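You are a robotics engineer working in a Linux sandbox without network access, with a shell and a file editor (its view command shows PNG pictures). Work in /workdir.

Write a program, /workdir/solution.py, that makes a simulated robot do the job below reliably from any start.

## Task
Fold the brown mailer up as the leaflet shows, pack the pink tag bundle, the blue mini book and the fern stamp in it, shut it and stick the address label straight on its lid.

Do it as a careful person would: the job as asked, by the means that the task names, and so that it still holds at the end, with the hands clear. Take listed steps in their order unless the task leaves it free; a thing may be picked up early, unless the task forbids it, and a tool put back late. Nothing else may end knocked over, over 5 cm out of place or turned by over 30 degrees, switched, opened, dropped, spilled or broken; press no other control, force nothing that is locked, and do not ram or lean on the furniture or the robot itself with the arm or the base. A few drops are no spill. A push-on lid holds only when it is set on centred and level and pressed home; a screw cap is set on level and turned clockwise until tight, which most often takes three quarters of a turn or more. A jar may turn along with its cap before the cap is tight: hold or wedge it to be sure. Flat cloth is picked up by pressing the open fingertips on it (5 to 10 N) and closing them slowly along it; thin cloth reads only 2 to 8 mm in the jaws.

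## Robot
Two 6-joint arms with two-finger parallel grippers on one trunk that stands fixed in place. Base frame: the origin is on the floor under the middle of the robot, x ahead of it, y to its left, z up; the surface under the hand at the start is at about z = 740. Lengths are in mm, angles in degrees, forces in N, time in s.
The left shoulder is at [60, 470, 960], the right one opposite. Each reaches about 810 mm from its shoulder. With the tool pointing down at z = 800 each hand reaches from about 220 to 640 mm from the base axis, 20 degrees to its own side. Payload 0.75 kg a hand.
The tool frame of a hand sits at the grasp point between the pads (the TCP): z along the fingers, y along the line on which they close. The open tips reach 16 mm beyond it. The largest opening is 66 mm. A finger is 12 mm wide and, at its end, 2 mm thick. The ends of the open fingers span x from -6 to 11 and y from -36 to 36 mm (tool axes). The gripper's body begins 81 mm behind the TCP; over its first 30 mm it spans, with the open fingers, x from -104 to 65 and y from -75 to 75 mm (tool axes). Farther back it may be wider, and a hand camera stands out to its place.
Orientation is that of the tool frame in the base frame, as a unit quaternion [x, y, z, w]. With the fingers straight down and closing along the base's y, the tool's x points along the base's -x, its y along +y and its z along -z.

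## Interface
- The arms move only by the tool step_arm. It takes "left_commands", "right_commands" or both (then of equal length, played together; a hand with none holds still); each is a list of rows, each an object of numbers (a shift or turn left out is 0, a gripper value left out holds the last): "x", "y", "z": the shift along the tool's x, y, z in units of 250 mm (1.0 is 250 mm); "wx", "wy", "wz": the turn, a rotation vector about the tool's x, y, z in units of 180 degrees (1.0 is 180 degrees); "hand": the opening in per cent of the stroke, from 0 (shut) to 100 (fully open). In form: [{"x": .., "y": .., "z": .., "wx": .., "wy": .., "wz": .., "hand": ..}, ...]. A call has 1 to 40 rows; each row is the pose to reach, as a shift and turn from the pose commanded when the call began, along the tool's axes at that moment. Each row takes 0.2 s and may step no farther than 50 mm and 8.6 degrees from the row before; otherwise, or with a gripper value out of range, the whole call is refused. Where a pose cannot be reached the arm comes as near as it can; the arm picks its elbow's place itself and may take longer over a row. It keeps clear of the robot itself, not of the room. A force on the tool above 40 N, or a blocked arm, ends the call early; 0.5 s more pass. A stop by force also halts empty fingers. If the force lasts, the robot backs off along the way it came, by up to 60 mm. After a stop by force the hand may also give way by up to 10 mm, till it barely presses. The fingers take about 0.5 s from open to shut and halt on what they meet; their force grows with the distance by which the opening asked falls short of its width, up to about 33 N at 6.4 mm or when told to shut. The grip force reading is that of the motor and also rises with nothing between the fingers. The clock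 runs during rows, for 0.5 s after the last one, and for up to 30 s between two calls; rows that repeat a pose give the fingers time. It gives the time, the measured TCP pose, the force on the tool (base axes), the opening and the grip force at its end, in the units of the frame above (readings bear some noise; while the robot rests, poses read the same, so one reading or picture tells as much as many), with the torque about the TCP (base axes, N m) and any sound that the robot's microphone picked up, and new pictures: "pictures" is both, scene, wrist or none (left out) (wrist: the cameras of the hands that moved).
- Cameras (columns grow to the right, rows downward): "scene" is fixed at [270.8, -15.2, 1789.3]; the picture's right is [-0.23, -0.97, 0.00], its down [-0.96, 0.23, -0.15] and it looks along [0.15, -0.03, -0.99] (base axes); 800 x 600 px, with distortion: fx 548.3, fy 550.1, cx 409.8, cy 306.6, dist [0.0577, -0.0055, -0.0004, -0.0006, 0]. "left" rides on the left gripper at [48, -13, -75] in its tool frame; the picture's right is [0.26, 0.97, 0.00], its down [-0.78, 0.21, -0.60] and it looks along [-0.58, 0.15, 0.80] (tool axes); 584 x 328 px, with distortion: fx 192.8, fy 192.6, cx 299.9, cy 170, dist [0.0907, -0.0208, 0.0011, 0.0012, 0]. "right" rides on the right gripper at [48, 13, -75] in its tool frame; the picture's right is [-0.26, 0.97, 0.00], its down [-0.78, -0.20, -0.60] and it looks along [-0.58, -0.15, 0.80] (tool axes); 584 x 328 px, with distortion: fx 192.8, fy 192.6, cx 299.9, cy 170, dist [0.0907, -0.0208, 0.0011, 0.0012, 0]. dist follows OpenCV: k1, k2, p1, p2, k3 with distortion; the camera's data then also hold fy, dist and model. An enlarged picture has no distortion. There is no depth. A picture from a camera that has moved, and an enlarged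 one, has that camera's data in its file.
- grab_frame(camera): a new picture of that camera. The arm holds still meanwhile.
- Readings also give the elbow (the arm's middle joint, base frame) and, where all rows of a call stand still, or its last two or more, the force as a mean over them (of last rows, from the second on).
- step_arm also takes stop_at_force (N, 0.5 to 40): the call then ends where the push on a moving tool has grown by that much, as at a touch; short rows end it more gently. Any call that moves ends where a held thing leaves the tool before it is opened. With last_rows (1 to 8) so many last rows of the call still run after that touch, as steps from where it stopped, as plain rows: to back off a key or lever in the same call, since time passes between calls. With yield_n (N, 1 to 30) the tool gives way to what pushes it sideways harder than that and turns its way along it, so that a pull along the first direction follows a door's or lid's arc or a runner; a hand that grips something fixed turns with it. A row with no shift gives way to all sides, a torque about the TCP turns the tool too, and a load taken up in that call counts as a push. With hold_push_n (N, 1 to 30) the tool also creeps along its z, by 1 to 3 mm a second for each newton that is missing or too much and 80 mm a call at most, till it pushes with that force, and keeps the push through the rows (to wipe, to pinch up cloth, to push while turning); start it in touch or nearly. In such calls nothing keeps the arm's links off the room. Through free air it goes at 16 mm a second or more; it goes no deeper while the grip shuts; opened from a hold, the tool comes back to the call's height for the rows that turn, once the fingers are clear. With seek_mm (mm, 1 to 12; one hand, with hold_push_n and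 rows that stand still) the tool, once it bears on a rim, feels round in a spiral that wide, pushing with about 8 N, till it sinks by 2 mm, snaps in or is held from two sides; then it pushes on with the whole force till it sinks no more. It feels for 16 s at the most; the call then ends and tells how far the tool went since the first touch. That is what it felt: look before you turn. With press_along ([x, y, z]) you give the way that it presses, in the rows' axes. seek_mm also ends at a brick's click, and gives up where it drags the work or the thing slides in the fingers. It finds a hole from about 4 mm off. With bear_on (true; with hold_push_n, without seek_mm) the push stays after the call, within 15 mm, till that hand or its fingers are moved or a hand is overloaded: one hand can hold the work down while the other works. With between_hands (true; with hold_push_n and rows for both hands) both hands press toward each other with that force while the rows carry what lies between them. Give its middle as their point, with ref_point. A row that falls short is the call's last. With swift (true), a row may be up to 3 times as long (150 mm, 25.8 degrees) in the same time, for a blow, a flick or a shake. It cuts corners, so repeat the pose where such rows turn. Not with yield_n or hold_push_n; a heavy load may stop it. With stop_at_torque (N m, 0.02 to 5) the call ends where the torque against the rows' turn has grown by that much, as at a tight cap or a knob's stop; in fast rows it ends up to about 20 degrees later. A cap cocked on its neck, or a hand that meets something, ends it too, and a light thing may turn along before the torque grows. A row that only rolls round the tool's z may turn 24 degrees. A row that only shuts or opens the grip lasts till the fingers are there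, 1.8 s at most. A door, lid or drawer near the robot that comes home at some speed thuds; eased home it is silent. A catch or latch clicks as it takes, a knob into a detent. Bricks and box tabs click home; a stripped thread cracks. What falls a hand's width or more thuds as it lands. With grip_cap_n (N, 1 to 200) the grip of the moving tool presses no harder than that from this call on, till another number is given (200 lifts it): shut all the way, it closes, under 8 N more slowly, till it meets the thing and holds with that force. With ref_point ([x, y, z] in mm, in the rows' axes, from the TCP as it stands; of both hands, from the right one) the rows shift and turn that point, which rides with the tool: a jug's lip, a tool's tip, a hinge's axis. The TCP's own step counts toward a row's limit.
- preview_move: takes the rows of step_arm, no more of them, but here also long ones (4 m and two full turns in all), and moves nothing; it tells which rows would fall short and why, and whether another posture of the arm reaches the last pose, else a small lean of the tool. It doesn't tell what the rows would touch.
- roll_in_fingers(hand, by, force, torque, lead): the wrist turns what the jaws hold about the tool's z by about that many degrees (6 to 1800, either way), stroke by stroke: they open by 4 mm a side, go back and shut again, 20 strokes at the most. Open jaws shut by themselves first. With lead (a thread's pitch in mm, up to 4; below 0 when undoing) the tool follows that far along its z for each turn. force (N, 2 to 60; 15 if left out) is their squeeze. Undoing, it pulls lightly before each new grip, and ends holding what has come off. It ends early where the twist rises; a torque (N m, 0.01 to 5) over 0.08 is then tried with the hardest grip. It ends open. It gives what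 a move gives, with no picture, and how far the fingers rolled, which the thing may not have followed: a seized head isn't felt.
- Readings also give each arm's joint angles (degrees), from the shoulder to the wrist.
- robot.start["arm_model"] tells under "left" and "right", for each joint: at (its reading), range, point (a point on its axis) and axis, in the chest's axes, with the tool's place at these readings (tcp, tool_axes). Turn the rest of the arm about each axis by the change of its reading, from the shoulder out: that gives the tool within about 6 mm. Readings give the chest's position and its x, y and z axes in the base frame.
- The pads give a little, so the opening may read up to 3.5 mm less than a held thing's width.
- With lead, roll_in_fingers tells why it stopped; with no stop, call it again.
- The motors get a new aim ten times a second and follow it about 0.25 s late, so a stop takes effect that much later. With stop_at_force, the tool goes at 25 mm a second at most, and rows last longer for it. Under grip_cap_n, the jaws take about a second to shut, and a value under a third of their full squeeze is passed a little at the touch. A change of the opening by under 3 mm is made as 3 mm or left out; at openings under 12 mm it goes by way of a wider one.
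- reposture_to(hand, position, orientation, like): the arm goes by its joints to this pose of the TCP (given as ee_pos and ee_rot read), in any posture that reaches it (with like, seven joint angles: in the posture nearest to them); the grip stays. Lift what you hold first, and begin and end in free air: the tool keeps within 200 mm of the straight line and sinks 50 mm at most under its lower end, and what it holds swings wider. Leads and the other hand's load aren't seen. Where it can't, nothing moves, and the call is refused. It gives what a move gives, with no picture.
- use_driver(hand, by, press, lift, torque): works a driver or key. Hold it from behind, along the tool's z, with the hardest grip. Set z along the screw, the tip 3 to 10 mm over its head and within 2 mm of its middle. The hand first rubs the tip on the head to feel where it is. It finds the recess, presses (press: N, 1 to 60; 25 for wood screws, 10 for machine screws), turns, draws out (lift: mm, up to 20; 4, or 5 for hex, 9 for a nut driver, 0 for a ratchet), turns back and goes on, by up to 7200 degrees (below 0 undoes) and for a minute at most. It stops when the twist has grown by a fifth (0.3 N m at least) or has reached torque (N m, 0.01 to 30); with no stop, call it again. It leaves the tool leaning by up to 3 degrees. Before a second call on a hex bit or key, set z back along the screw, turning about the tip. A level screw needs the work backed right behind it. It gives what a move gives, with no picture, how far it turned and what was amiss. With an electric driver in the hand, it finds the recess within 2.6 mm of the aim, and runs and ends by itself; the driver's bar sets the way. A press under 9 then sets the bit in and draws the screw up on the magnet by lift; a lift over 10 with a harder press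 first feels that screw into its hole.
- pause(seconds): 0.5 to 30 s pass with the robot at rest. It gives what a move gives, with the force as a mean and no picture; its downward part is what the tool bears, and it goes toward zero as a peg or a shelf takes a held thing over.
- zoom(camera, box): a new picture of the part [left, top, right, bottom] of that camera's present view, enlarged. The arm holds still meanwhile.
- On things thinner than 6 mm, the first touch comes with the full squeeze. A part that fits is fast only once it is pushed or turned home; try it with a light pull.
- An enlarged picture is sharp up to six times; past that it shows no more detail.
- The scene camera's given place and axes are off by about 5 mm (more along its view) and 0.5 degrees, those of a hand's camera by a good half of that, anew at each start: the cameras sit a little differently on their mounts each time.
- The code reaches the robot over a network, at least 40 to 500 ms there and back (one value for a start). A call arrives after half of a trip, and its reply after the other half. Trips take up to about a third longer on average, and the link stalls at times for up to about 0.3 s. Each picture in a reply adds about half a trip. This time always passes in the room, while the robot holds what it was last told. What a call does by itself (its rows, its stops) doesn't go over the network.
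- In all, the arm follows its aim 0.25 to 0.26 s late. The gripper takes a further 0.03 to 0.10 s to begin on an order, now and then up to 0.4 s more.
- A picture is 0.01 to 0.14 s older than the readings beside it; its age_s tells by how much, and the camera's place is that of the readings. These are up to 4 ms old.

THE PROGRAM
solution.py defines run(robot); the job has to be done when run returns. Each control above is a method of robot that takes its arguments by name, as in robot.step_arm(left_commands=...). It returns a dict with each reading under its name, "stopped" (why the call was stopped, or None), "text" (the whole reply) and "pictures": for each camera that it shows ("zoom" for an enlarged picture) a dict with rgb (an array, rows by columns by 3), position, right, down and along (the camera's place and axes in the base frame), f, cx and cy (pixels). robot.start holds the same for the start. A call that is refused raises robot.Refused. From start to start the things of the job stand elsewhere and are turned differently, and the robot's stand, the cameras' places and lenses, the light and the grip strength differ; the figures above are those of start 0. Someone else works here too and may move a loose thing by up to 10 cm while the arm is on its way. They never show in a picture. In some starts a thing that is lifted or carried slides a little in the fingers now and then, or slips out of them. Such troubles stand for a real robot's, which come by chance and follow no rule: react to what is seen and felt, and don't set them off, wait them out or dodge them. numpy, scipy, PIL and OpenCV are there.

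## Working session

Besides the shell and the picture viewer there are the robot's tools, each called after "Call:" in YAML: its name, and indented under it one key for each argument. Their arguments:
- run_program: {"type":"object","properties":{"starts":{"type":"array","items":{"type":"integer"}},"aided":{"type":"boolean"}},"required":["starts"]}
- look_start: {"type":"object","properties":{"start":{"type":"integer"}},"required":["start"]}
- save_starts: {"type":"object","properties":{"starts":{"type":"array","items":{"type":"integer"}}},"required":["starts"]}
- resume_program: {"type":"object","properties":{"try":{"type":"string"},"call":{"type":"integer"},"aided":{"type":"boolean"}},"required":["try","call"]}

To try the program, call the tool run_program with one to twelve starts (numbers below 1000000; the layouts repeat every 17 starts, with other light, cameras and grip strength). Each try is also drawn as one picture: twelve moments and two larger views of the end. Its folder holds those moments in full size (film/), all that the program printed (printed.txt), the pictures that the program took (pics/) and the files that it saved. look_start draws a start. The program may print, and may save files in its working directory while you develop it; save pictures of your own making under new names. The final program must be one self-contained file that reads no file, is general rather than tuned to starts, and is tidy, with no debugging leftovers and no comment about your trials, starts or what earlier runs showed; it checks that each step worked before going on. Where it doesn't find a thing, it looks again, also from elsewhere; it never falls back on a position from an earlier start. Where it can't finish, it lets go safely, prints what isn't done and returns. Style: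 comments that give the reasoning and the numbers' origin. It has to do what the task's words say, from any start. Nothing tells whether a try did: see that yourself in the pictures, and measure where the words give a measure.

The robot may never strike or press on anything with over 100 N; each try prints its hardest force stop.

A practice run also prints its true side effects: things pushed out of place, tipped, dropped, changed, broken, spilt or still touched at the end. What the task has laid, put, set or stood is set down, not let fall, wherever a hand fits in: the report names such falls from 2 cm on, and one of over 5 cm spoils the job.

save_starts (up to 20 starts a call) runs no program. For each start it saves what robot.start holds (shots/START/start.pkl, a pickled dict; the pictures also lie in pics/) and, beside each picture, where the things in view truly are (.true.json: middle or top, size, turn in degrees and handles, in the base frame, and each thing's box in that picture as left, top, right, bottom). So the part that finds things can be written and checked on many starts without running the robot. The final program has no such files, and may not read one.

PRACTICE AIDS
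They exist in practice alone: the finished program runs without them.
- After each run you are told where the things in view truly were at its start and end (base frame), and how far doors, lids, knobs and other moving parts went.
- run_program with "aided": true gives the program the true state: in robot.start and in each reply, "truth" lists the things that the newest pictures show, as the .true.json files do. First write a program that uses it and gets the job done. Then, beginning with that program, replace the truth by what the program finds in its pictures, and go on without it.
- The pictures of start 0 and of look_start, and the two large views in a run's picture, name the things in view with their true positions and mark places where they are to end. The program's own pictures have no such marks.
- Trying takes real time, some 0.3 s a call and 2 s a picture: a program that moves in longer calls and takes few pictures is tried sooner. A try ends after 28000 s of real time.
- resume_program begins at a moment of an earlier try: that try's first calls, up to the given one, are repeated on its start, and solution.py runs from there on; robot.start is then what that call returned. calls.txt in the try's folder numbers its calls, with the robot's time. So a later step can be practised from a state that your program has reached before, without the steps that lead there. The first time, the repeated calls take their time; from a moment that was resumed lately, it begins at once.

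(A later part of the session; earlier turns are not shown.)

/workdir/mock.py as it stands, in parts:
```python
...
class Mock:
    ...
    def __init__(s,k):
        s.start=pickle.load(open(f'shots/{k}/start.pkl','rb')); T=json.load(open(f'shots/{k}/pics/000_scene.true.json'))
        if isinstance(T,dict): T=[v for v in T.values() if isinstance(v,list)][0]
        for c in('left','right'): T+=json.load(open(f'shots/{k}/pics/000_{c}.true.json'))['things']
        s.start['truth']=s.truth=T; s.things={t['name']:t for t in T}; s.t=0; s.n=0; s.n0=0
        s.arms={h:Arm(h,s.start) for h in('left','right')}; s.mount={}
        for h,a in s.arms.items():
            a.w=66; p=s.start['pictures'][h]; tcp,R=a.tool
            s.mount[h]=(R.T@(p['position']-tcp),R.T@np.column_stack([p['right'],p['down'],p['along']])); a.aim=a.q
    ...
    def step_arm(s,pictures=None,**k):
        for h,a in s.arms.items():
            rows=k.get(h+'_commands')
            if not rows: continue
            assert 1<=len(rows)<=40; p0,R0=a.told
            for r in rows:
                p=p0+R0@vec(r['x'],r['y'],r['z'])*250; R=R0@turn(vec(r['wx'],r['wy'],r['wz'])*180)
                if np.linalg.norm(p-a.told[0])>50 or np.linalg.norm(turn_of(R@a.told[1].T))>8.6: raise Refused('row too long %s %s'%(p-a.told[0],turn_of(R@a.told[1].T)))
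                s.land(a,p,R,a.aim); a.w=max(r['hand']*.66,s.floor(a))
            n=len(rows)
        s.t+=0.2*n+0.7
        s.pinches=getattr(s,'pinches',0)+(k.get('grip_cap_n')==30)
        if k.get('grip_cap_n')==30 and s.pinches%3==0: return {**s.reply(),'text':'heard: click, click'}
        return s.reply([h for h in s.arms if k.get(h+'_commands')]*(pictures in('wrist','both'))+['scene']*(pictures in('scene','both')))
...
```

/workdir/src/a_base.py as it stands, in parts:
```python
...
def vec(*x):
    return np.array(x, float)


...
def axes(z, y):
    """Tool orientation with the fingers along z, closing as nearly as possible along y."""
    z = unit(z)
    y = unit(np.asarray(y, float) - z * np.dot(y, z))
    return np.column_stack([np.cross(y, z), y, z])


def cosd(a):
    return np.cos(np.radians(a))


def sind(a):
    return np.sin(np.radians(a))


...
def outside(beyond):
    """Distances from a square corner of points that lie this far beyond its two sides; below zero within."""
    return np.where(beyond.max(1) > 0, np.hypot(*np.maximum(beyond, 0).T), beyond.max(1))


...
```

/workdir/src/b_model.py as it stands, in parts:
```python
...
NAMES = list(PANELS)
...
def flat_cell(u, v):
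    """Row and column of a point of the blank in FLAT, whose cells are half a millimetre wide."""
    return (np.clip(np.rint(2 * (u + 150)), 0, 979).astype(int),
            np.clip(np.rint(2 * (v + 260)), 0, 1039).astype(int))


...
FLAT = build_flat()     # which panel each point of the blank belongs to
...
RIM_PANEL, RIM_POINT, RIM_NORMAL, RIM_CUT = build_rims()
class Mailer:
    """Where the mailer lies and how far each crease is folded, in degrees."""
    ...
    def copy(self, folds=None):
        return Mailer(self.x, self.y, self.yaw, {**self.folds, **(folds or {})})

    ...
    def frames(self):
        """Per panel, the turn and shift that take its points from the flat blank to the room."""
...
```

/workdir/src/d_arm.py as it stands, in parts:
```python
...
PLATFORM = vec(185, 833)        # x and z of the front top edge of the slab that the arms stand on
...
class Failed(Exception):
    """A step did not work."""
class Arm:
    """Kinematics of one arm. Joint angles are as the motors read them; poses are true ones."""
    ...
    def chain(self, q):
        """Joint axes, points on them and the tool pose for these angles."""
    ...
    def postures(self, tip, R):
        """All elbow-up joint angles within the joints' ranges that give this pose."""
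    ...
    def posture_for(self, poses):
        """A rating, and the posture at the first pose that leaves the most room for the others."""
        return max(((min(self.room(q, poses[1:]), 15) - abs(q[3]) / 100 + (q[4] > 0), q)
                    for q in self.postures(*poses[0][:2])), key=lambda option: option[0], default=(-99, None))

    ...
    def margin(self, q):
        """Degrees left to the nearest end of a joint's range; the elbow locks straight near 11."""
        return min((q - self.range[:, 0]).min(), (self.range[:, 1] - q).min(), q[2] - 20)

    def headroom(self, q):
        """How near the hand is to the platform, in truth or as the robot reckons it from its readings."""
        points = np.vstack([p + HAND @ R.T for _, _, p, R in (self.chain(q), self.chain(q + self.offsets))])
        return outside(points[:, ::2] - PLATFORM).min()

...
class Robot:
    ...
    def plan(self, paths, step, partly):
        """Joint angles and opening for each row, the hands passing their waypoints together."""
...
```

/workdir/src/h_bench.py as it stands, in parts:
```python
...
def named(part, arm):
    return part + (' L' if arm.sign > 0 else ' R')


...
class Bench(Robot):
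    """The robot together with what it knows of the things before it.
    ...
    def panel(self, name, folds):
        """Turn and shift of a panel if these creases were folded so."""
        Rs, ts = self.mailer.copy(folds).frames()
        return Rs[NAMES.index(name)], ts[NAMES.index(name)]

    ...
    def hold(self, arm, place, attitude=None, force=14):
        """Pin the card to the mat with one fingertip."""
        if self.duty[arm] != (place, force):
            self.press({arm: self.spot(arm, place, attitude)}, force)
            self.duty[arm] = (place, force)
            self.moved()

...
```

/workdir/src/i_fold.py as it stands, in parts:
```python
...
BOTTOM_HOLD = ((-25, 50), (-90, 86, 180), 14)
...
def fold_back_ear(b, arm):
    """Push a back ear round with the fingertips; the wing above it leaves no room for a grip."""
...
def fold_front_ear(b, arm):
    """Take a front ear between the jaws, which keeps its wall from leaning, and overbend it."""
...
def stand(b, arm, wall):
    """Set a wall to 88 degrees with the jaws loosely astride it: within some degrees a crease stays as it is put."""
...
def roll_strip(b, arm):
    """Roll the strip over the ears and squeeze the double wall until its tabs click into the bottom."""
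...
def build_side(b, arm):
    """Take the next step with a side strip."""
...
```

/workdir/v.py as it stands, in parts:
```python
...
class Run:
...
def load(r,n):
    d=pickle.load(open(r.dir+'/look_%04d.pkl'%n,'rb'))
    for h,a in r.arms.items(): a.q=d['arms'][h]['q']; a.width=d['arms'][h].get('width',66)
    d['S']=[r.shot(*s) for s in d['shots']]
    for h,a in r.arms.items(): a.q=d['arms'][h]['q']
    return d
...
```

View /workdir/view/g.png

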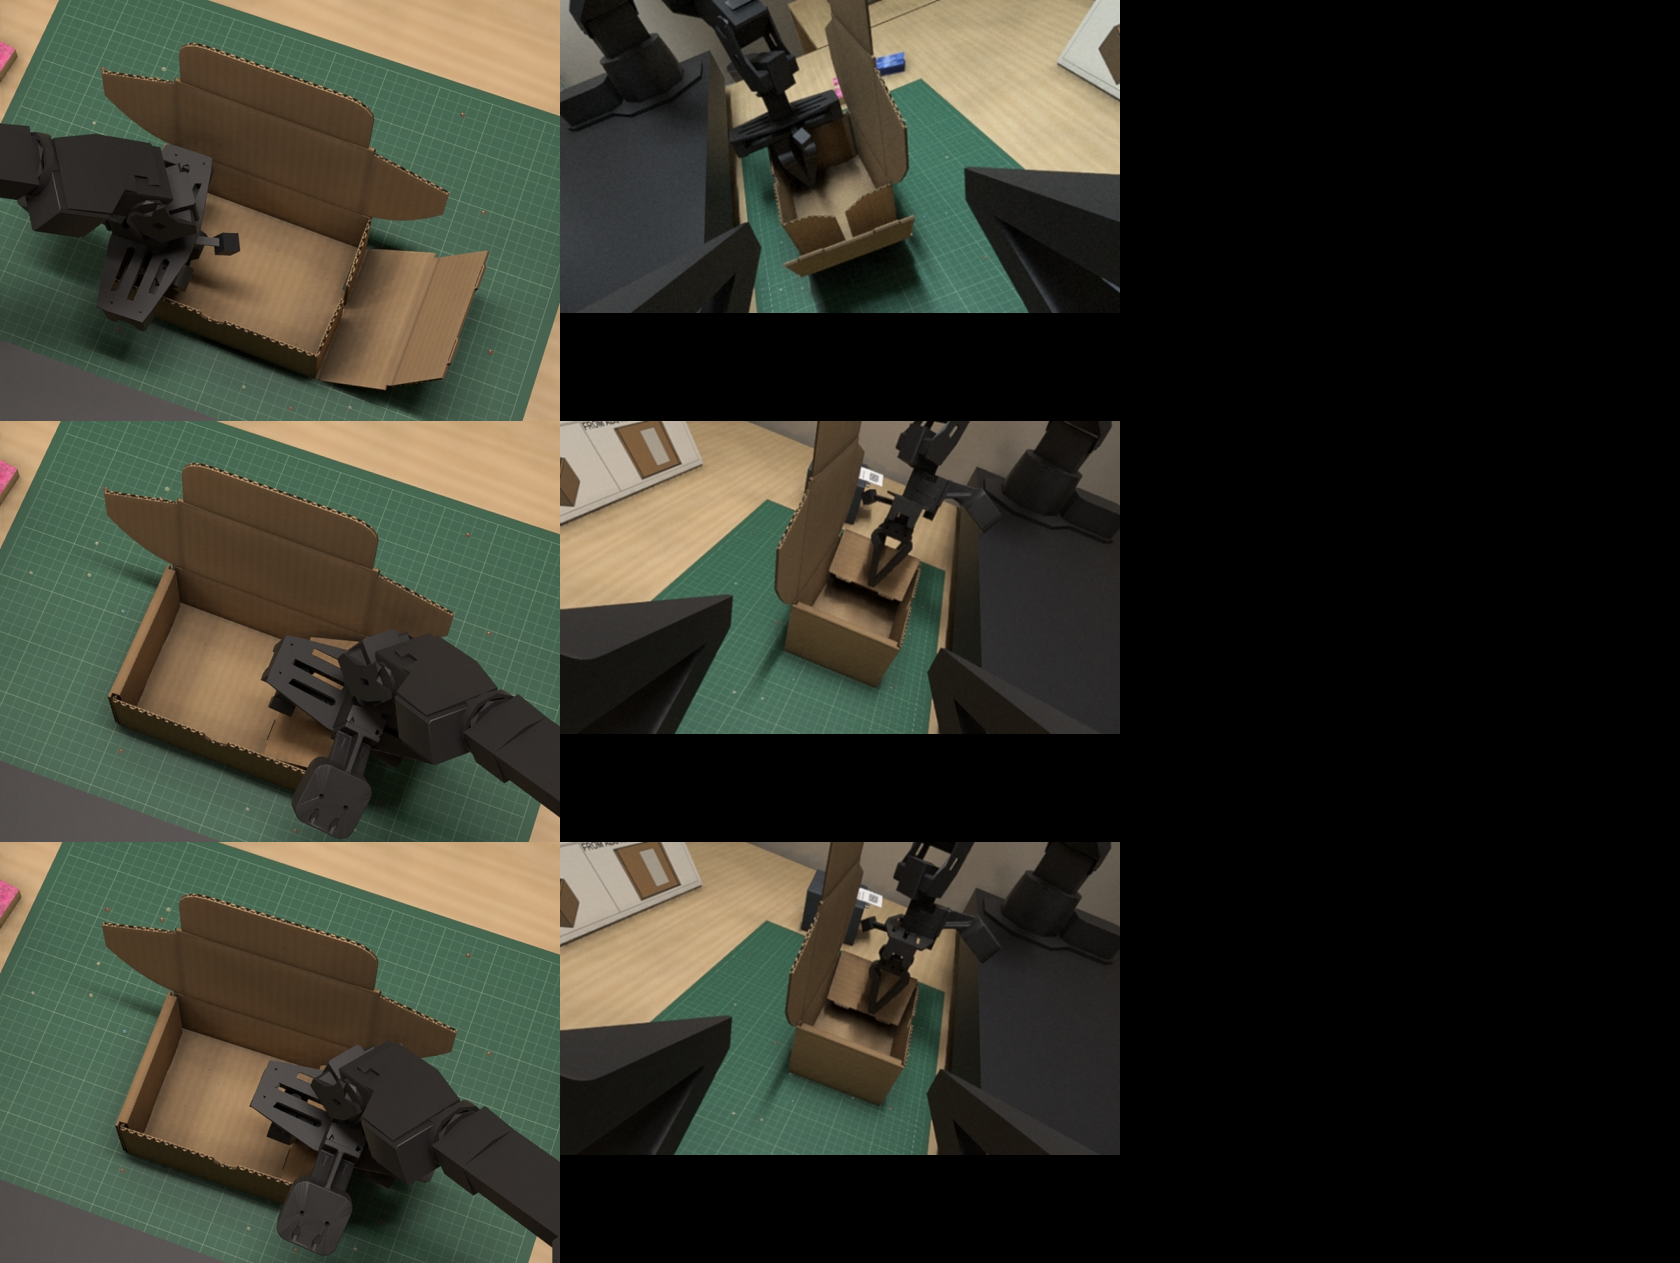

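```bash
cd /workdir; export OMP_NUM_THREADS=1; cp -r src old/src_063; cat > dry.py <<'E'
from v import *
class Link:
    class Refused(Exception): pass
    def __init__(s,k): s.start=pickle.load(open(f'shots/{k}/start.pkl','rb'))
def body(w):
    P=[(x,y,z) for z in(-81,-96,-111) for x in(-22,0,22) for y in np.arange(-75,76,12.5)]
    P+=[(x,y,z) for x in(-104,-90,-75,-60,-40) for y in(-28,0,28) for z in(-81,-111)]+[(x,y,z) for x in(35,65) for y in(-28,0,28) for z in(-66,-95)]
    P+=[(38*cosd(a),38*sind(a),z) for a in range(0,360,45) for z in range(-260,-119,20)]
    for sg in(1,-1): P+=[(x,sg*(w/2+y),z) for x,y,z in((-17,25,-46),(36,25,-46),(-17,25,-70),(36,25,-70))]
    return np.array(P,float)
GRID={n:np.array([(u,v,1.5) for u in np.arange(-140,325,5.) for v in np.arange(-250,251,5.) if FLAT[flat_cell(u,v)]==i]+[p for p in RIM_POINT[RIM_PANEL==i]]) for i,n in enumerate(NAMES)}
from scipy.spatial import cKDTree
class Dry(Bench):
    def __init__(s,k,M,offs=None,things=None):
        Bench.__init__(s,Link(k)); s.mailer=M; s.things=things or {}; s.low={}; s.watchfor=()
        if offs is not None: s.left.offsets,s.right.offsets=offs
    def rec(s,k,v):
        f=sys._getframe(2); 
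        while f.f_code.co_name in('move','leave','enter','swing','release'): f=f.f_back
        if v<s.low.get(k,(1e9,))[0]: s.low[k]=(v,'%s:%d'%(f.f_code.co_name,f.f_lineno))
    def move(s,paths,step=25,partly=False,**o):
        rows=s.plan(paths,max(step,20),partly)
        if s.watchfor:
            Rs,ts=s.mailer.frames(); tree=cKDTree(np.vstack([GRID[n]@Rs[NAMES.index(n)].T+ts[NAMES.index(n)] for n in s.watchfor]))
        for a,rr in rows.items():
            for q,a.opening,a.push in rr:
                a.q=a.aim=q; s.rec('head',a.headroom(q)); s.rec('marg',a.margin(q))
                if s.watchfor:
                    p,R=a.chain(q+a.offsets)[2:]; s.rec('card',tree.query(p+body(a.opening*.66)@R.T)[0].min())
            a.width=max(a.opening*.66,5)
        if o.get('grip_cap_n')==30: s.clicks+=2
    def swing(s,arm,tip,R,later=()):
        r,q=arm.posture_for([(tip,R),*later]); s.rec('marg',r+1)
        if r<-2: raise Failed('reach')
        arm.q=arm.aim=q
    def repose(s,arm,q): arm.q=arm.aim=q
    def settle(s,*a,**k): return 0
    def wait(s,t): pass
    def look(s,e=None): s.mailer=s.mailer.copy(e)
    def moved(s): pass
    def place(s,*a): pass
def trial(f,M,offs=None,watch=(),k=1):
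    b=Dry(k,M.copy(),offs); b.watchfor=watch
    try: f(b)
    except Failed as e: b.low['marg']=(-9,str(e))
    return b.low
class NoSite:
    def __init__(s,*a,**k): s.goal=None
def table(name,f,folds,xs=(305,320,335,350,365),ys=(-40,0,50),yaws=(-4,4),offs=None,watch=()):
    print(name)
    for y in ys:
        cells=[]
        for x in xs:
            L=[trial(f,Mailer(x,y,w,folds),offs,watch) for w in yaws]
            cells.append('/'.join('%3.0f'%min(l.get(k,(99,))[0] for l in L) for k in('marg','head')+(('card',) if watch else ())))
        print('  y%4d  '%y+'   '.join(cells),L[0].get('card',('',''))[1])
import v as _v; _v.Site=NoSite
E
cat > t72.py <<'E'
from dry import *
for run,x,y,w,F,e,arm in (('063_start3',306,-22,-.3,87,-20,1),('063_start3',306,-22,-.3,85,-20,0),('063_start14',311,-9,-1.3,87,-24,1),('063_start14',311,-9,-1.3,89,-24,0),('063_start5',324,-4,1.1,76,-18,0),('063_start12',317,-4,-.4,78,-25,0),('063_start13',310,-7,-.9,87,-13,1),('063_start8',318,21,3.7,87,-30,1),('063_start16',324,-1,0,90,-29,0),('063_start16',323,-1,1,86,-29,1),('063_start6',320,60,2.9,83,-28,1)):
    r=Run(run); print(run,arm,trial(lambda b:fold_front_ear(b,b.arms[arm]),Mailer(x,y,w,{'front':F,'front ear L':e,'front ear R':e,'back':74}),[a.offsets for a in r.arms.values()]))
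W={'front':87,'back':84,'front ear L':-28,'front ear R':-28,'back ear L':-20,'back ear R':-20}
table('bend_back',bend_back,W)
for i in(0,1):
    table('back ear %d'%i,lambda b:fold_back_ear(b,b.arms[i]),W)
    table('front ear %d'%i,lambda b:fold_front_ear(b,b.arms[i]),W)
E
time python3 t72.py
```

```text
063_start3 1 {'marg': (np.float64(7.135290219677387), 'fold_front_ear:1580'), 'head': (np.float64(31.21335237236599), 'fold_front_ear:1575')}
063_start3 0 {'marg': (np.float64(7.007956079833065), 'fold_front_ear:1580'), 'head': (np.float64(29.89512060070922), 'fold_front_ear:1575')}
063_start14 1 {'marg': (np.float64(6.536826489412249), 'fold_front_ear:1580'), 'head': (np.float64(31.74588198004676), 'fold_front_ear:1575')}
063_start14 0 {'marg': (np.float64(6.138352256640388), 'fold_front_ear:1580'), 'head': (np.float64(34.59667328342242), 'fold_front_ear:1575')}
063_start5 0 {'marg': (np.float64(7.573957037171311), 'fold_front_ear:1580'), 'head': (np.float64(17.362209920924784), 'fold_front_ear:1575')}
063_start12 0 {'marg': (np.float64(8.007138983889973), 'fold_front_ear:1580'), 'head': (np.float64(19.344482631328106), 'fold_front_ear:1575')}
063_start13 1 {'marg': (np.float64(5.542936245484128), 'fold_front_ear:1580'), 'head': (np.float64(36.21655438331212), 'fold_front_ear:1575')}
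063_start8 1 {'marg': (np.float64(7.492886244389609), 'fold_front_ear:1580'), 'head': (np.float64(31.746112582130007), 'fold_front_ear:1575')}
063_start16 0 {'marg': (np.float64(7.469985892485454), 'fold_front_ear:1580'), 'head': (np.float64(35.91694587149047), 'fold_front_ear:1575')}
063_start16 1 {'marg': (np.float64(7.062188891682865), 'fold_front_ear:1580'), 'head': (np.float64(29.9412811737942), 'fold_front_ear:1575')}
063_start6 1 {'marg': (np.float64(6.898405102380195), 'fold_front_ear:1580'), 'head': (np.float64(25.863338608038195), 'fold_front_ear:1575')}
bend_back
  y -40    7/ 43     4/ 58     0/ 72    -9/ 87    -9/102 
  y   0   10/ 43     8/ 58     5/ 72     2/ 87    -9/102 
  y  50    7/  9     3/ 24    -9/ 39    -9/ 54    -9/ 69 
back ear 0
  y -40   15/ 25    15/ 40    15/ 55    17/ 70    17/ 85 
  y   0   15/ 25    15/ 40    15/ 55    15/ 70    17/ 85 
  y  50   15/ 25    15/ 40    15/ 55    15/ 70    15/ 85 
front ear 0
  y -40    6/ 25     7/ 31     6/ 31     6/ 35     5/ 38 
  y   0    7/ 25     6/ 31     6/ 31     4/ 35     3/ 38 
  y  50    6/ 25     4/ 31     3/ 31     1/ 35     0/ 38 
back ear 1
  y -40   13/ 25    15/ 40    15/ 55    15/ 70    15/ 85 
  y   0   15/ 25    15/ 40    15/ 55    15/ 70    17/ 85 
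  y  50   15/ 25    15/ 40    15/ 55    17/ 70    17/ 85 
front ear 1
  y -40    5/ 25     5/ 31     3/ 31     2/ 35     1/ 38 
  y   0    7/ 25     6/ 31     6/ 31     4/ 35     3/ 38 
  y  50    6/ 25     5/ 31     6/ 31     7/ 35     5/ 38 
real	0m28.244s
user	0m26.587s
sys	0m0.769s
```

```bash
cd /workdir; export OMP_NUM_THREADS=1; cat >> dry.py <<'E'
def headroom(a,q):
    P=body(a.opening*.66); points=np.vstack([p+P@R.T for _,_,p,R in (a.chain(q),a.chain(q+a.offsets))])
    return outside(points[:,::2]-PLATFORM).min()
Arm.headroom=headroom
E
cat > t73.py <<'E'
from dry import *
for run,x,y,w,F,e,arm in (('063_start3',306,-22,-.3,87,-20,1),('063_start3',306,-22,-.3,85,-20,0),('063_start14',311,-9,-1.3,87,-24,1),('063_start14',311,-9,-1.3,89,-24,0),('063_start5',324,-4,1.1,76,-18,0),('063_start12',317,-4,-.4,78,-25,0),('063_start13',310,-7,-.9,87,-13,1),('063_start8',318,21,3.7,87,-30,1),('063_start16',324,-1,0,90,-29,0),('063_start16',323,-1,1,86,-29,1),('063_start6',320,60,2.9,83,-28,1)):
    r=Run(run); print(run,arm,round(trial(lambda b:fold_front_ear(b,b.arms[arm]),Mailer(x,y,w,{'front':F,'front ear L':e,'front ear R':e,'back':74}),[a.offsets for a in r.arms.values()])['head'][0]),end='; ')
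W={'front':87,'back':87,'front ear L':87,'front ear R':87,'back ear L':87,'back ear R':87}
xs=(305,320,335,350,365)
for i in(0,1):
    n=' LR'[i+1]
    table('hook %d'%i,lambda b:build_side(b,b.arms[i]),W)
    table('curl %d'%i,lambda b:build_side(b,b.arms[i]),{**W,'inner '+n:18})
    table('roll %d'%i,lambda b:(b.hold(b.arms[1-i],*BOTTOM_HOLD),roll_strip(b,b.arms[i])),{**W,'inner '+n:18,'outer '+n:49})
table('stand back',lambda b:stand(b,b.right,'back'),{**W,'back':70})
table('stand front',lambda b:stand(b,b.right,'front'),{**W,'front':82})
E
time python3 t73.py
```

```text
063_start3 1 2; 063_start3 0 0; 063_start14 1 2; 063_start14 0 5; 063_start5 0 -5; 063_start12 0 -10; 063_start13 1 6; 063_start8 1 4; 063_start16 0 8; 063_start16 1 1; 063_start6 1 0; hook 0
  y -40   11/ 28    12/ 43    12/ 58    13/ 73    14/ 88 
  y   0   11/ 28    12/ 43    12/ 58    13/ 73    14/ 88 
  y  50   12/ 28    12/ 43    13/ 58    14/ 73    14/ 88 
curl 0
  y -40   11/  4    12/ 18    12/ 33    13/ 48    14/ 63 
  y   0   12/  4    12/ 18    13/ 33    14/ 48    15/ 63 
  y  50   13/  4    14/ 18    14/ 33    15/ 48    16/ 63 
roll 0
  y -40   12/ 15    12/ 26    12/ 35    11/ 47    11/ 61 
  y   0    8/ 15     8/ 26     8/ 35     7/ 47     7/ 61 
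  y  50    9/ 15     9/ 26     9/ 35     9/ 47     5/ 61 
hook 1
  y -40   12/ 28    12/ 43    13/ 58    14/ 73    14/ 88 
  y   0   11/ 28    12/ 43    12/ 58    13/ 73    14/ 88 
  y  50   11/ 28    12/ 43    12/ 58    13/ 73    14/ 88 
curl 1
  y -40   13/  4    13/ 18    14/ 33    15/ 48    15/ 63 
  y   0   12/  4    12/ 18    13/ 33    14/ 48    15/ 63 
  y  50   11/  4    12/ 18    12/ 33    13/ 48    14/ 63 
roll 1
  y -40    7/ 15     7/ 26     7/ 35     7/ 47     7/ 61 
  y   0    8/ 15     8/ 26     7/ 35     7/ 47     7/ 61 
  y  50   14/ 15    14/ 26    14/ 35    13/ 47    13/ 61 
stand back
  y -40   16/113    16/125    16/138    16/151    16/156 
  y   0   16/113    16/125    16/138    16/151    16/156 
  y  50   16/113    16/125    16/138    16/151    16/156 
stand front
  y -40    5/  2     6/ 15     7/ 30     7/ 34     8/ 39 
  y   0    7/  2     7/ 15     8/ 30     8/ 34     9/ 39 
  y  50    9/  2     9/ 15    10/ 30    10/ 34    11/ 39 
real	0m50.058s
user	0m48.178s
sys	0m1.063s
```

```bash
cd /workdir; export OMP_NUM_THREADS=1; cat > t74.py <<'E'
from dry import *
b=Dry(1,Mailer(340,0,0)); print(b.left.range)
def grip(b,arm,a,lean=80):
    name=named('front ear',arm); R,t=b.panel(name,{name:a,'front':87})
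    z,x=vec(sind(lean),-arm.sign*cosd(lean),0),vec(cosd(lean),arm.sign*sind(lean),0)
    return R@vec(-103.5,arm.sign*132.7,1.5)+t,R@axes(z,np.cross(z,x))
for lean in(60,70,80,90,100):
  for x,y in((322,0),(340,0),(340,50),(340,-40)):
    b.mailer=Mailer(x,y,0); q=b.left.posture_for([grip(b,b.left,135,lean)])[1]; q=[q for q in b.left.postures(*grip(b,b.left,135,lean)) if q[4]>0]; print(lean,x,y,q)
for s in (1,3,5,6,7,8,10,12,13,14,15,16): print(s,[a.offsets[[0,5]] for a in Run('063_start%d'%s).arms.values()],end=' ')
E
python3 t74.py; cat src/g_track.py
```

```text
[[-175.  175.]
 [-104.   70.]
 [   2.  178.]
 [-175.  175.]
 [-105.  126.]
 [-175.  175.]]
60 322 0 [array([  58.8,   56.9,   52. ,    4.7,   98.6, -166.1])]
60 340 0 [array([  57.3,   59.7,   46.4,    4. ,  101.5, -167.3])]
60 340 50 [array([  54.4,   49.5,   66.8,    2.5,   91.5, -170.6])]
60 340 -40 []
70 322 0 [array([  59.8,   47.8,   67.2,    2.6,   82.8, -165.6])]
70 340 0 [array([  58.1,   49.7,   63.3,    2. ,   84.8, -167. ])]
70 340 50 [array([  55.1,   41.7,   79.1,    1.1,   77.1, -170. ])]
70 340 -40 [array([  60.2,   58.6,   45.7,    2.7,   93.4, -164.7])]
80 322 0 [array([  60.9,   40.4,   79.9,    0.1,   67.9, -164. ])]
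80 340 0 [array([  59.1,   42. ,   76.8,   -0.1,   69.3, -165.7])]
80 340 50 [array([  56. ,   34.9,   90.3,   -0.6,   62.9, -168.6])]
80 340 -40 [array([  61.3,   48.8,   63.5,    0.2,   75.8, -163.6])]
90 322 0 [array([  62.2,   34.3,   91.1,   -3.3,   53.2, -160.9])]
90 340 0 [array([  60.2,   35.7,   88.5,   -3.2,   54.3, -163. ])]
90 340 50 [array([  56.9,   29.2,  100.6,   -3.4,   48.5, -165.9])]
90 340 -40 [array([  62.5,   41.6,   77.2,   -3.1,   59.8, -161. ])]
100 322 0 [array([  63.6,   29.6,  101.1,   -9.4,   38.7, -154.8])]
100 340 0 [array([  61.5,   30.8,   98.9,   -8.6,   39.5, -157.6])]
100 340 50 [array([  58. ,   24.8,  110.1,   -8.5,   33.9, -160.6])]
100 340 -40 [array([  63.8,   36.2,   88.7,   -8.4,   44.5, -155.9])]
1 [array([ 1. , -1.9]), array([0.1, 0.9])] 3 [array([ 1.1, -0.6]), array([ 0. , -2.1])] 5 [array([0.7, 2.2]), array([-0.6, -4.7])] 6 [array([0.5, 2.7]), array([-0.1, -0.3])] 7 [array([0.5, 4.4]), array([-0.7, -0.8])] 8 [array([1.1, 2.6]), array([-0.1,  1. ])] 10 [array([0.6, 2.2]), array([0.3, 2.7])] 12 [array([ 1.2, -1. ]), array([0.3, 1.1])] 13 [array([-0.4,  1.2]), array([0.7, 0.4])] 14 [array([-0.2, -1.8]), array([0.2, 2.1])] 15 [array([-0.5, -1.5]), array([ 1. , -1.6])] 16 [array([ 0.1, -0.9]), array([ 0.3, -4. ])] 

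# ---------------------------------------------------------------- following the mailer as it is folded
PIECES = np.arange(1, len(RIM_PANEL), 3)        # one rim point for each 12 mm of edge
OWNER = RIM_PANEL[PIECES]


def carried_by(name):
    """Which pieces move when this crease is folded."""
    family = {name}
    for child, (parent, *_) in PANELS.items():
        family |= {child} if parent in family else set()
    return np.isin(OWNER, [NAMES.index(member) for member in family])


class Edges:
    """The pieces of a mailer's edges: their points on both faces, their direction, and a point just inside."""

    def __init__(self, mailer):
        self.frames = Rs, ts = mailer.frames()
        R, cut = Rs[OWNER], RIM_CUT[PIECES]
        middle = np.einsum('nij,nj->ni', R, RIM_POINT[PIECES]) + ts[OWNER]
        normal = np.einsum('nij,nj->ni', R, RIM_NORMAL[PIECES])
        fold = np.clip(list(mailer.folds.values()), -110, 110)[OWNER] * ~cut
        # The card is 2.7 mm thick, and a crease is a mitred corner that shows from about 25 degrees on.
        corner = 1.35 * (R[:, :, 2] - np.tan(np.radians(fold) / 2)[:, None] * normal)
        self.lines, self.shows = np.stack([middle + corner, middle - corner]), cut | (np.abs(fold) > 25)
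        self.middle, self.along, self.inside = middle, np.cross(R[:, :, 2], normal), middle - 4 * normal


class Sight:
    """A picture made ready for comparing with the model."""

    def __init__(self, shot, view, near):
        self.view, self.gain = view, view.f[0] / np.linalg.norm(near - view.eye)       # pixels for each mm
        self.step = max(0.5, 0.45 * self.gain)
        tint = balanced(cv2.GaussianBlur(shot.tint, (0, 0), 0.8 * self.step))
        # Card grows more saturated in the shade; the black hands take on some of its colour, but less.
        card = (tint[..., 1] > 0.04) & (tint[..., 1] + tint[..., 2] > 0.3 + 0.4 * np.maximum(0, 3.9 - tint[..., 0]))
        mat = (tint[..., 1] < -0.1) & (tint[..., 2] > 0.08)
        self.tint = np.dstack([tint[..., 0], 1.5 * tint[..., 1], card.astype(np.float32)])
        self.kind = card.astype(np.float32) - mat
        size = int(3 * self.gain) | 1
        self.bare = cv2.erode(mat.astype(np.float32), np.ones((size, size)))

    def match(self, edges, reach, wanted=True):
        """Search up to reach mm across each visible piece for an edge in the picture.

        Gives the pieces, their scores (from -1 on the bare mat to 1 on a sharp edge), their weights,
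        the pixels found and the directions of search.
        """
        view = self.view
        pieces = np.flatnonzero(edges.shows & wanted & view.inside(view.pixel(edges.middle), 4))
        free = ~covered(edges.frames, view.eye, edges.lines[:, pieces].reshape(-1, 3)).reshape(2, -1)
        pieces, free = pieces[free.any(0)], free[:, free.any(0)]
        if not len(pieces):
            return pieces, np.zeros(0), np.zeros(0), np.zeros((0, 2)), np.zeros((0, 2))
        middle, ahead, inside, *lines = view.pixel(np.stack(
            [edges.middle, edges.middle + edges.along, edges.inside, *edges.lines])[:, pieces])
        along = ahead - middle
        length = np.linalg.norm(along, axis=1) + 1e-9
        across = along[:, ::-1] * (1, -1) / length[:, None]
        count = int(reach * self.gain / self.step) + 1
        # Averaging over 9 mm along the edge evens out the corrugation.
        s, t = self.step * np.arange(-count - 8, count + 9), np.linspace(-3.6, 3.6, 5)
        grid = middle[:, None, None] + t[:, None, None] * along[:, None, None] + s[:, None] * across[:, None, None]
        profile = view.sample(grid.reshape(-1, len(s), 2), self.tint).reshape(-1, 5, len(s), 3).mean(1)
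        contrast = np.linalg.norm(profile[:, 3:-1, :2] - profile[:, 1:-3, :2], axis=2)
        strength = np.log1p(contrast / 0.03) * np.minimum(1, 2 * (profile[:, 4:, 2] + profile[:, :-4, 2]))
        shifts = np.clip(np.sum((np.array(lines) - middle) * across, 2) / self.step, -6, 6)
        columns = shifts[..., None] + np.arange(6, 2 * count + 7)
        rows = np.broadcast_to(np.arange(len(pieces))[:, None], columns.shape)
        each = view.sample(np.stack([columns, rows], -1).reshape(-1, 2 * count + 1, 2), strength).reshape(columns.shape)
        both = (each * free[..., None]).sum(0) / free.sum(0)[:, None]
        offset = np.arange(-count, count + 1)
        near = 1 - 0.35 * (offset / count) ** 2
        best = (both * near).argmax(1)
        peak = np.exp(3 * both) * (np.abs(offset - offset[best, None]) < 3)
        pixels = middle + across * (self.step * (peak @ offset) / peak.sum(1))[:, None]
        score = (np.minimum(both, 1.8) * near).max(1) / 0.9 - 1
        bare = view.sample(inside[None], self.bare)[0] > 0.5
        # What is neither card nor mat is a hand or a packed thing in the way, and tells nothing.
        told = bare | (view.sample(inside[None], self.kind)[0] != 0)
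        return pieces, np.where(bare, -1, np.maximum(score, -0.5)), told * np.minimum(1, length / self.gain), pixels, across


def agreement(sights, mailer, reach, wanted=True):
    """For each piece, the sum of its weighted scores in all pictures, and the sum of the weights."""
    edges, total = Edges(mailer), np.zeros((2, len(PIECES)))
    for sight in sights:
        pieces, score, weight, _, _ = sight.match(edges, reach, wanted)
        total[:, pieces] += score * weight, weight
    return total


def locate(sights, mailer, reach):
    """Shift and turn the mailer to where its silhouette best parts card from mat."""
    edges, centre = Edges(mailer), mailer.at(0, 0, 0)
    steps = np.arange(-reach, reach + 1, 5.0)
    shifts = np.stack([*np.meshgrid(steps, steps), np.zeros((len(steps),) * 2)], -1).reshape(-1, 1, 3)
    yaws = 2.0 * np.arange(-(reach // 6), reach // 6 + 1)
    score = -0.03 * (np.linalg.norm(shifts[:, 0], axis=1) + 2 * np.abs(yaws)[:, None])
    for sight in sights:
        eye = sight.view.eye
        aside = np.cross(edges.middle - eye, edges.along)
        aside *= 4 / np.linalg.norm(aside, axis=1)[:, None]
        left, right = (covered(edges.frames, eye, edges.middle + side * aside, np.inf) for side in (1, -1))
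        aside *= np.where(left, 1, -1)[:, None]
        probes = np.stack([edges.middle + aside, edges.middle - aside])[:, left != right] - centre
        for i, yaw in enumerate(yaws):
            within, beyond = (sight.view.sample(sight.view.pixel(p @ turn(Z * yaw).T + centre + shifts), sight.kind)
                              for p in probes)
            score[i] += np.sum(np.minimum(within, 0) + np.maximum(within, 0) * np.maximum(-beyond, 0), 1)
    i, j = np.unravel_index(score.argmax(), score.shape)
    return Mailer(*(centre + shifts[j, 0])[:2], mailer.yaw + yaws[i], mailer.folds)


def scan(sights, mailer, name, doubt):
    """Try all angles of one crease, in steps that move its farthest edge by 4 mm.

    A far angle has to be better than the present one by as many pieces as doubt says.
    """
    moving, now, edges = carried_by(name), mailer.folds[name], Edges(mailer)
    step = 4 / np.linalg.norm(Edges(mailer.copy({name: now + 1})).middle - edges.middle, axis=1).max()
    others = [sight.match(edges, 2, ~moving)[3:] for sight in sights]

    def score(angle):
        edges, total = Edges(mailer.copy({name: angle})), -doubt * min(1, abs(angle - now) / 20)
        if angle != now and edges.middle[moving, 2].min() < TABLE - 2:
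            return -np.inf
        for sight, (taken, normals) in zip(sights, others):
            _, scores, weights, pixels, across = sight.match(edges, 2.5, moving)
            # A line in the picture that another panel accounts for is little evidence.
            gap = (pixels[:, None] - taken) / sight.gain
            shared = ((np.abs(np.sum(gap * normals, 2)) < 2.5) & (np.linalg.norm(gap, axis=2) < 8)
                      & (np.abs(across @ normals.T) > 0.9)).any(1)
            total += np.where(shared, np.minimum(scores, 0.3), scores) @ weights
        return total
    return mailer.copy({name: max([now, *np.arange(now + step, 125, step), *np.arange(now - step, -45, -step)], key=score)})


def adjust(sights, mailer, free, reaches):
    """Fit the place and the free creases to the edges near the model's; each camera may be off by half a mm."""
    def changed(x):
        folds = {name: mailer.folds[name] + change for name, change in zip(free, x[3:])}
        return Mailer(mailer.x + x[0], mailer.y + x[1], mailer.yaw + x[2], {**mailer.folds, **folds})
    x = np.zeros(3 + len(free) + 2 * len(sights))
    sigma = np.r_[5, 5, 3, [3.0] * len(free), np.repeat([0.1 * sight.gain for sight in sights], 2)]
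    for reach in reaches:
        edges, found = Edges(changed(x)), []
        for sight in sights:
            pieces, score, weight, pixels, across = sight.match(edges, reach)
            good = (score > 0) & (weight > 0.3)
            found.append((sight, pieces[good], pixels[good], across[good]))

        def residuals(x):
            middle = Edges(changed(x)).middle
            return np.concatenate([np.sum((sight.view.pixel(middle[pieces]) + off - pixels) * across, 1) / sight.gain
                                   for (sight, pieces, pixels, across), off in zip(found, x[3 + len(free):].reshape(-1, 2))])
        x, _ = refine(residuals, x, sigma, reach / 3, 2)
    return changed(x)


def follow(sights, mailer, free, loose, reach):
    """The mailer as the pictures show it, and the share of its edges that they confirm."""
    mailer = adjust(sights, locate(sights, mailer, reach), free, (4,))
    for _ in range(3):
        before = mailer
        for name in free:
            score, weight = agreement(sights, mailer, 2, OWNER == NAMES.index(name)).sum(1)
            # With fewer than three pictures a hand is at the mailer, and may be what hides a missing panel.
            missing = score < 0.6 * weight - 0.5 and len(sights) == 3
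            # The top of a side wall is too narrow to show its own angle.
            if (name in loose or missing) and not name.startswith('top'):
                mailer = scan(sights, mailer, name, 2 if name in loose else 6)
        mailer = adjust(sights, mailer, free, (4, 2.5, 1.5))
        if all(abs(mailer.folds[name] - before.folds[name]) < 8 for name in free):
            break
    score, weight = agreement(sights, mailer, 1.5).sum(1)
    return mailer, score / (weight + 10)


def track(b, mailer, loose):
    """Find the mailer near where it is thought to be, else anywhere that someone may have pushed it."""
    # Once a side wall has clicked home, it and the ears within it cannot move.
    free = [name for name in NAMES[1:] if name.startswith('wing') or name[-2:] not in [named('', arm) for arm in b.locked]]
    results = []
    for reach, margin in ((25, 15), (125, 110)):
        frame = np.vstack([mailer.outline() + margin * way for way in (X, Y, -X, -Y)])
        sights = [Sight(shot, shot.view(b.scene_error), mailer.at(0, 0, 50)) for shot in b.shots(frame)]
        results.append(follow(sights, mailer, free, loose, reach))
        # A right fit has 0.7 to 0.95 of its edges confirmed.
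        if results[-1][1] > 0.62:
            break
    mailer, quality = max(results, key=lambda result: result[1])
    if quality < 0.4:
        raise Failed('the mailer is not in sight')
    return mailer
```

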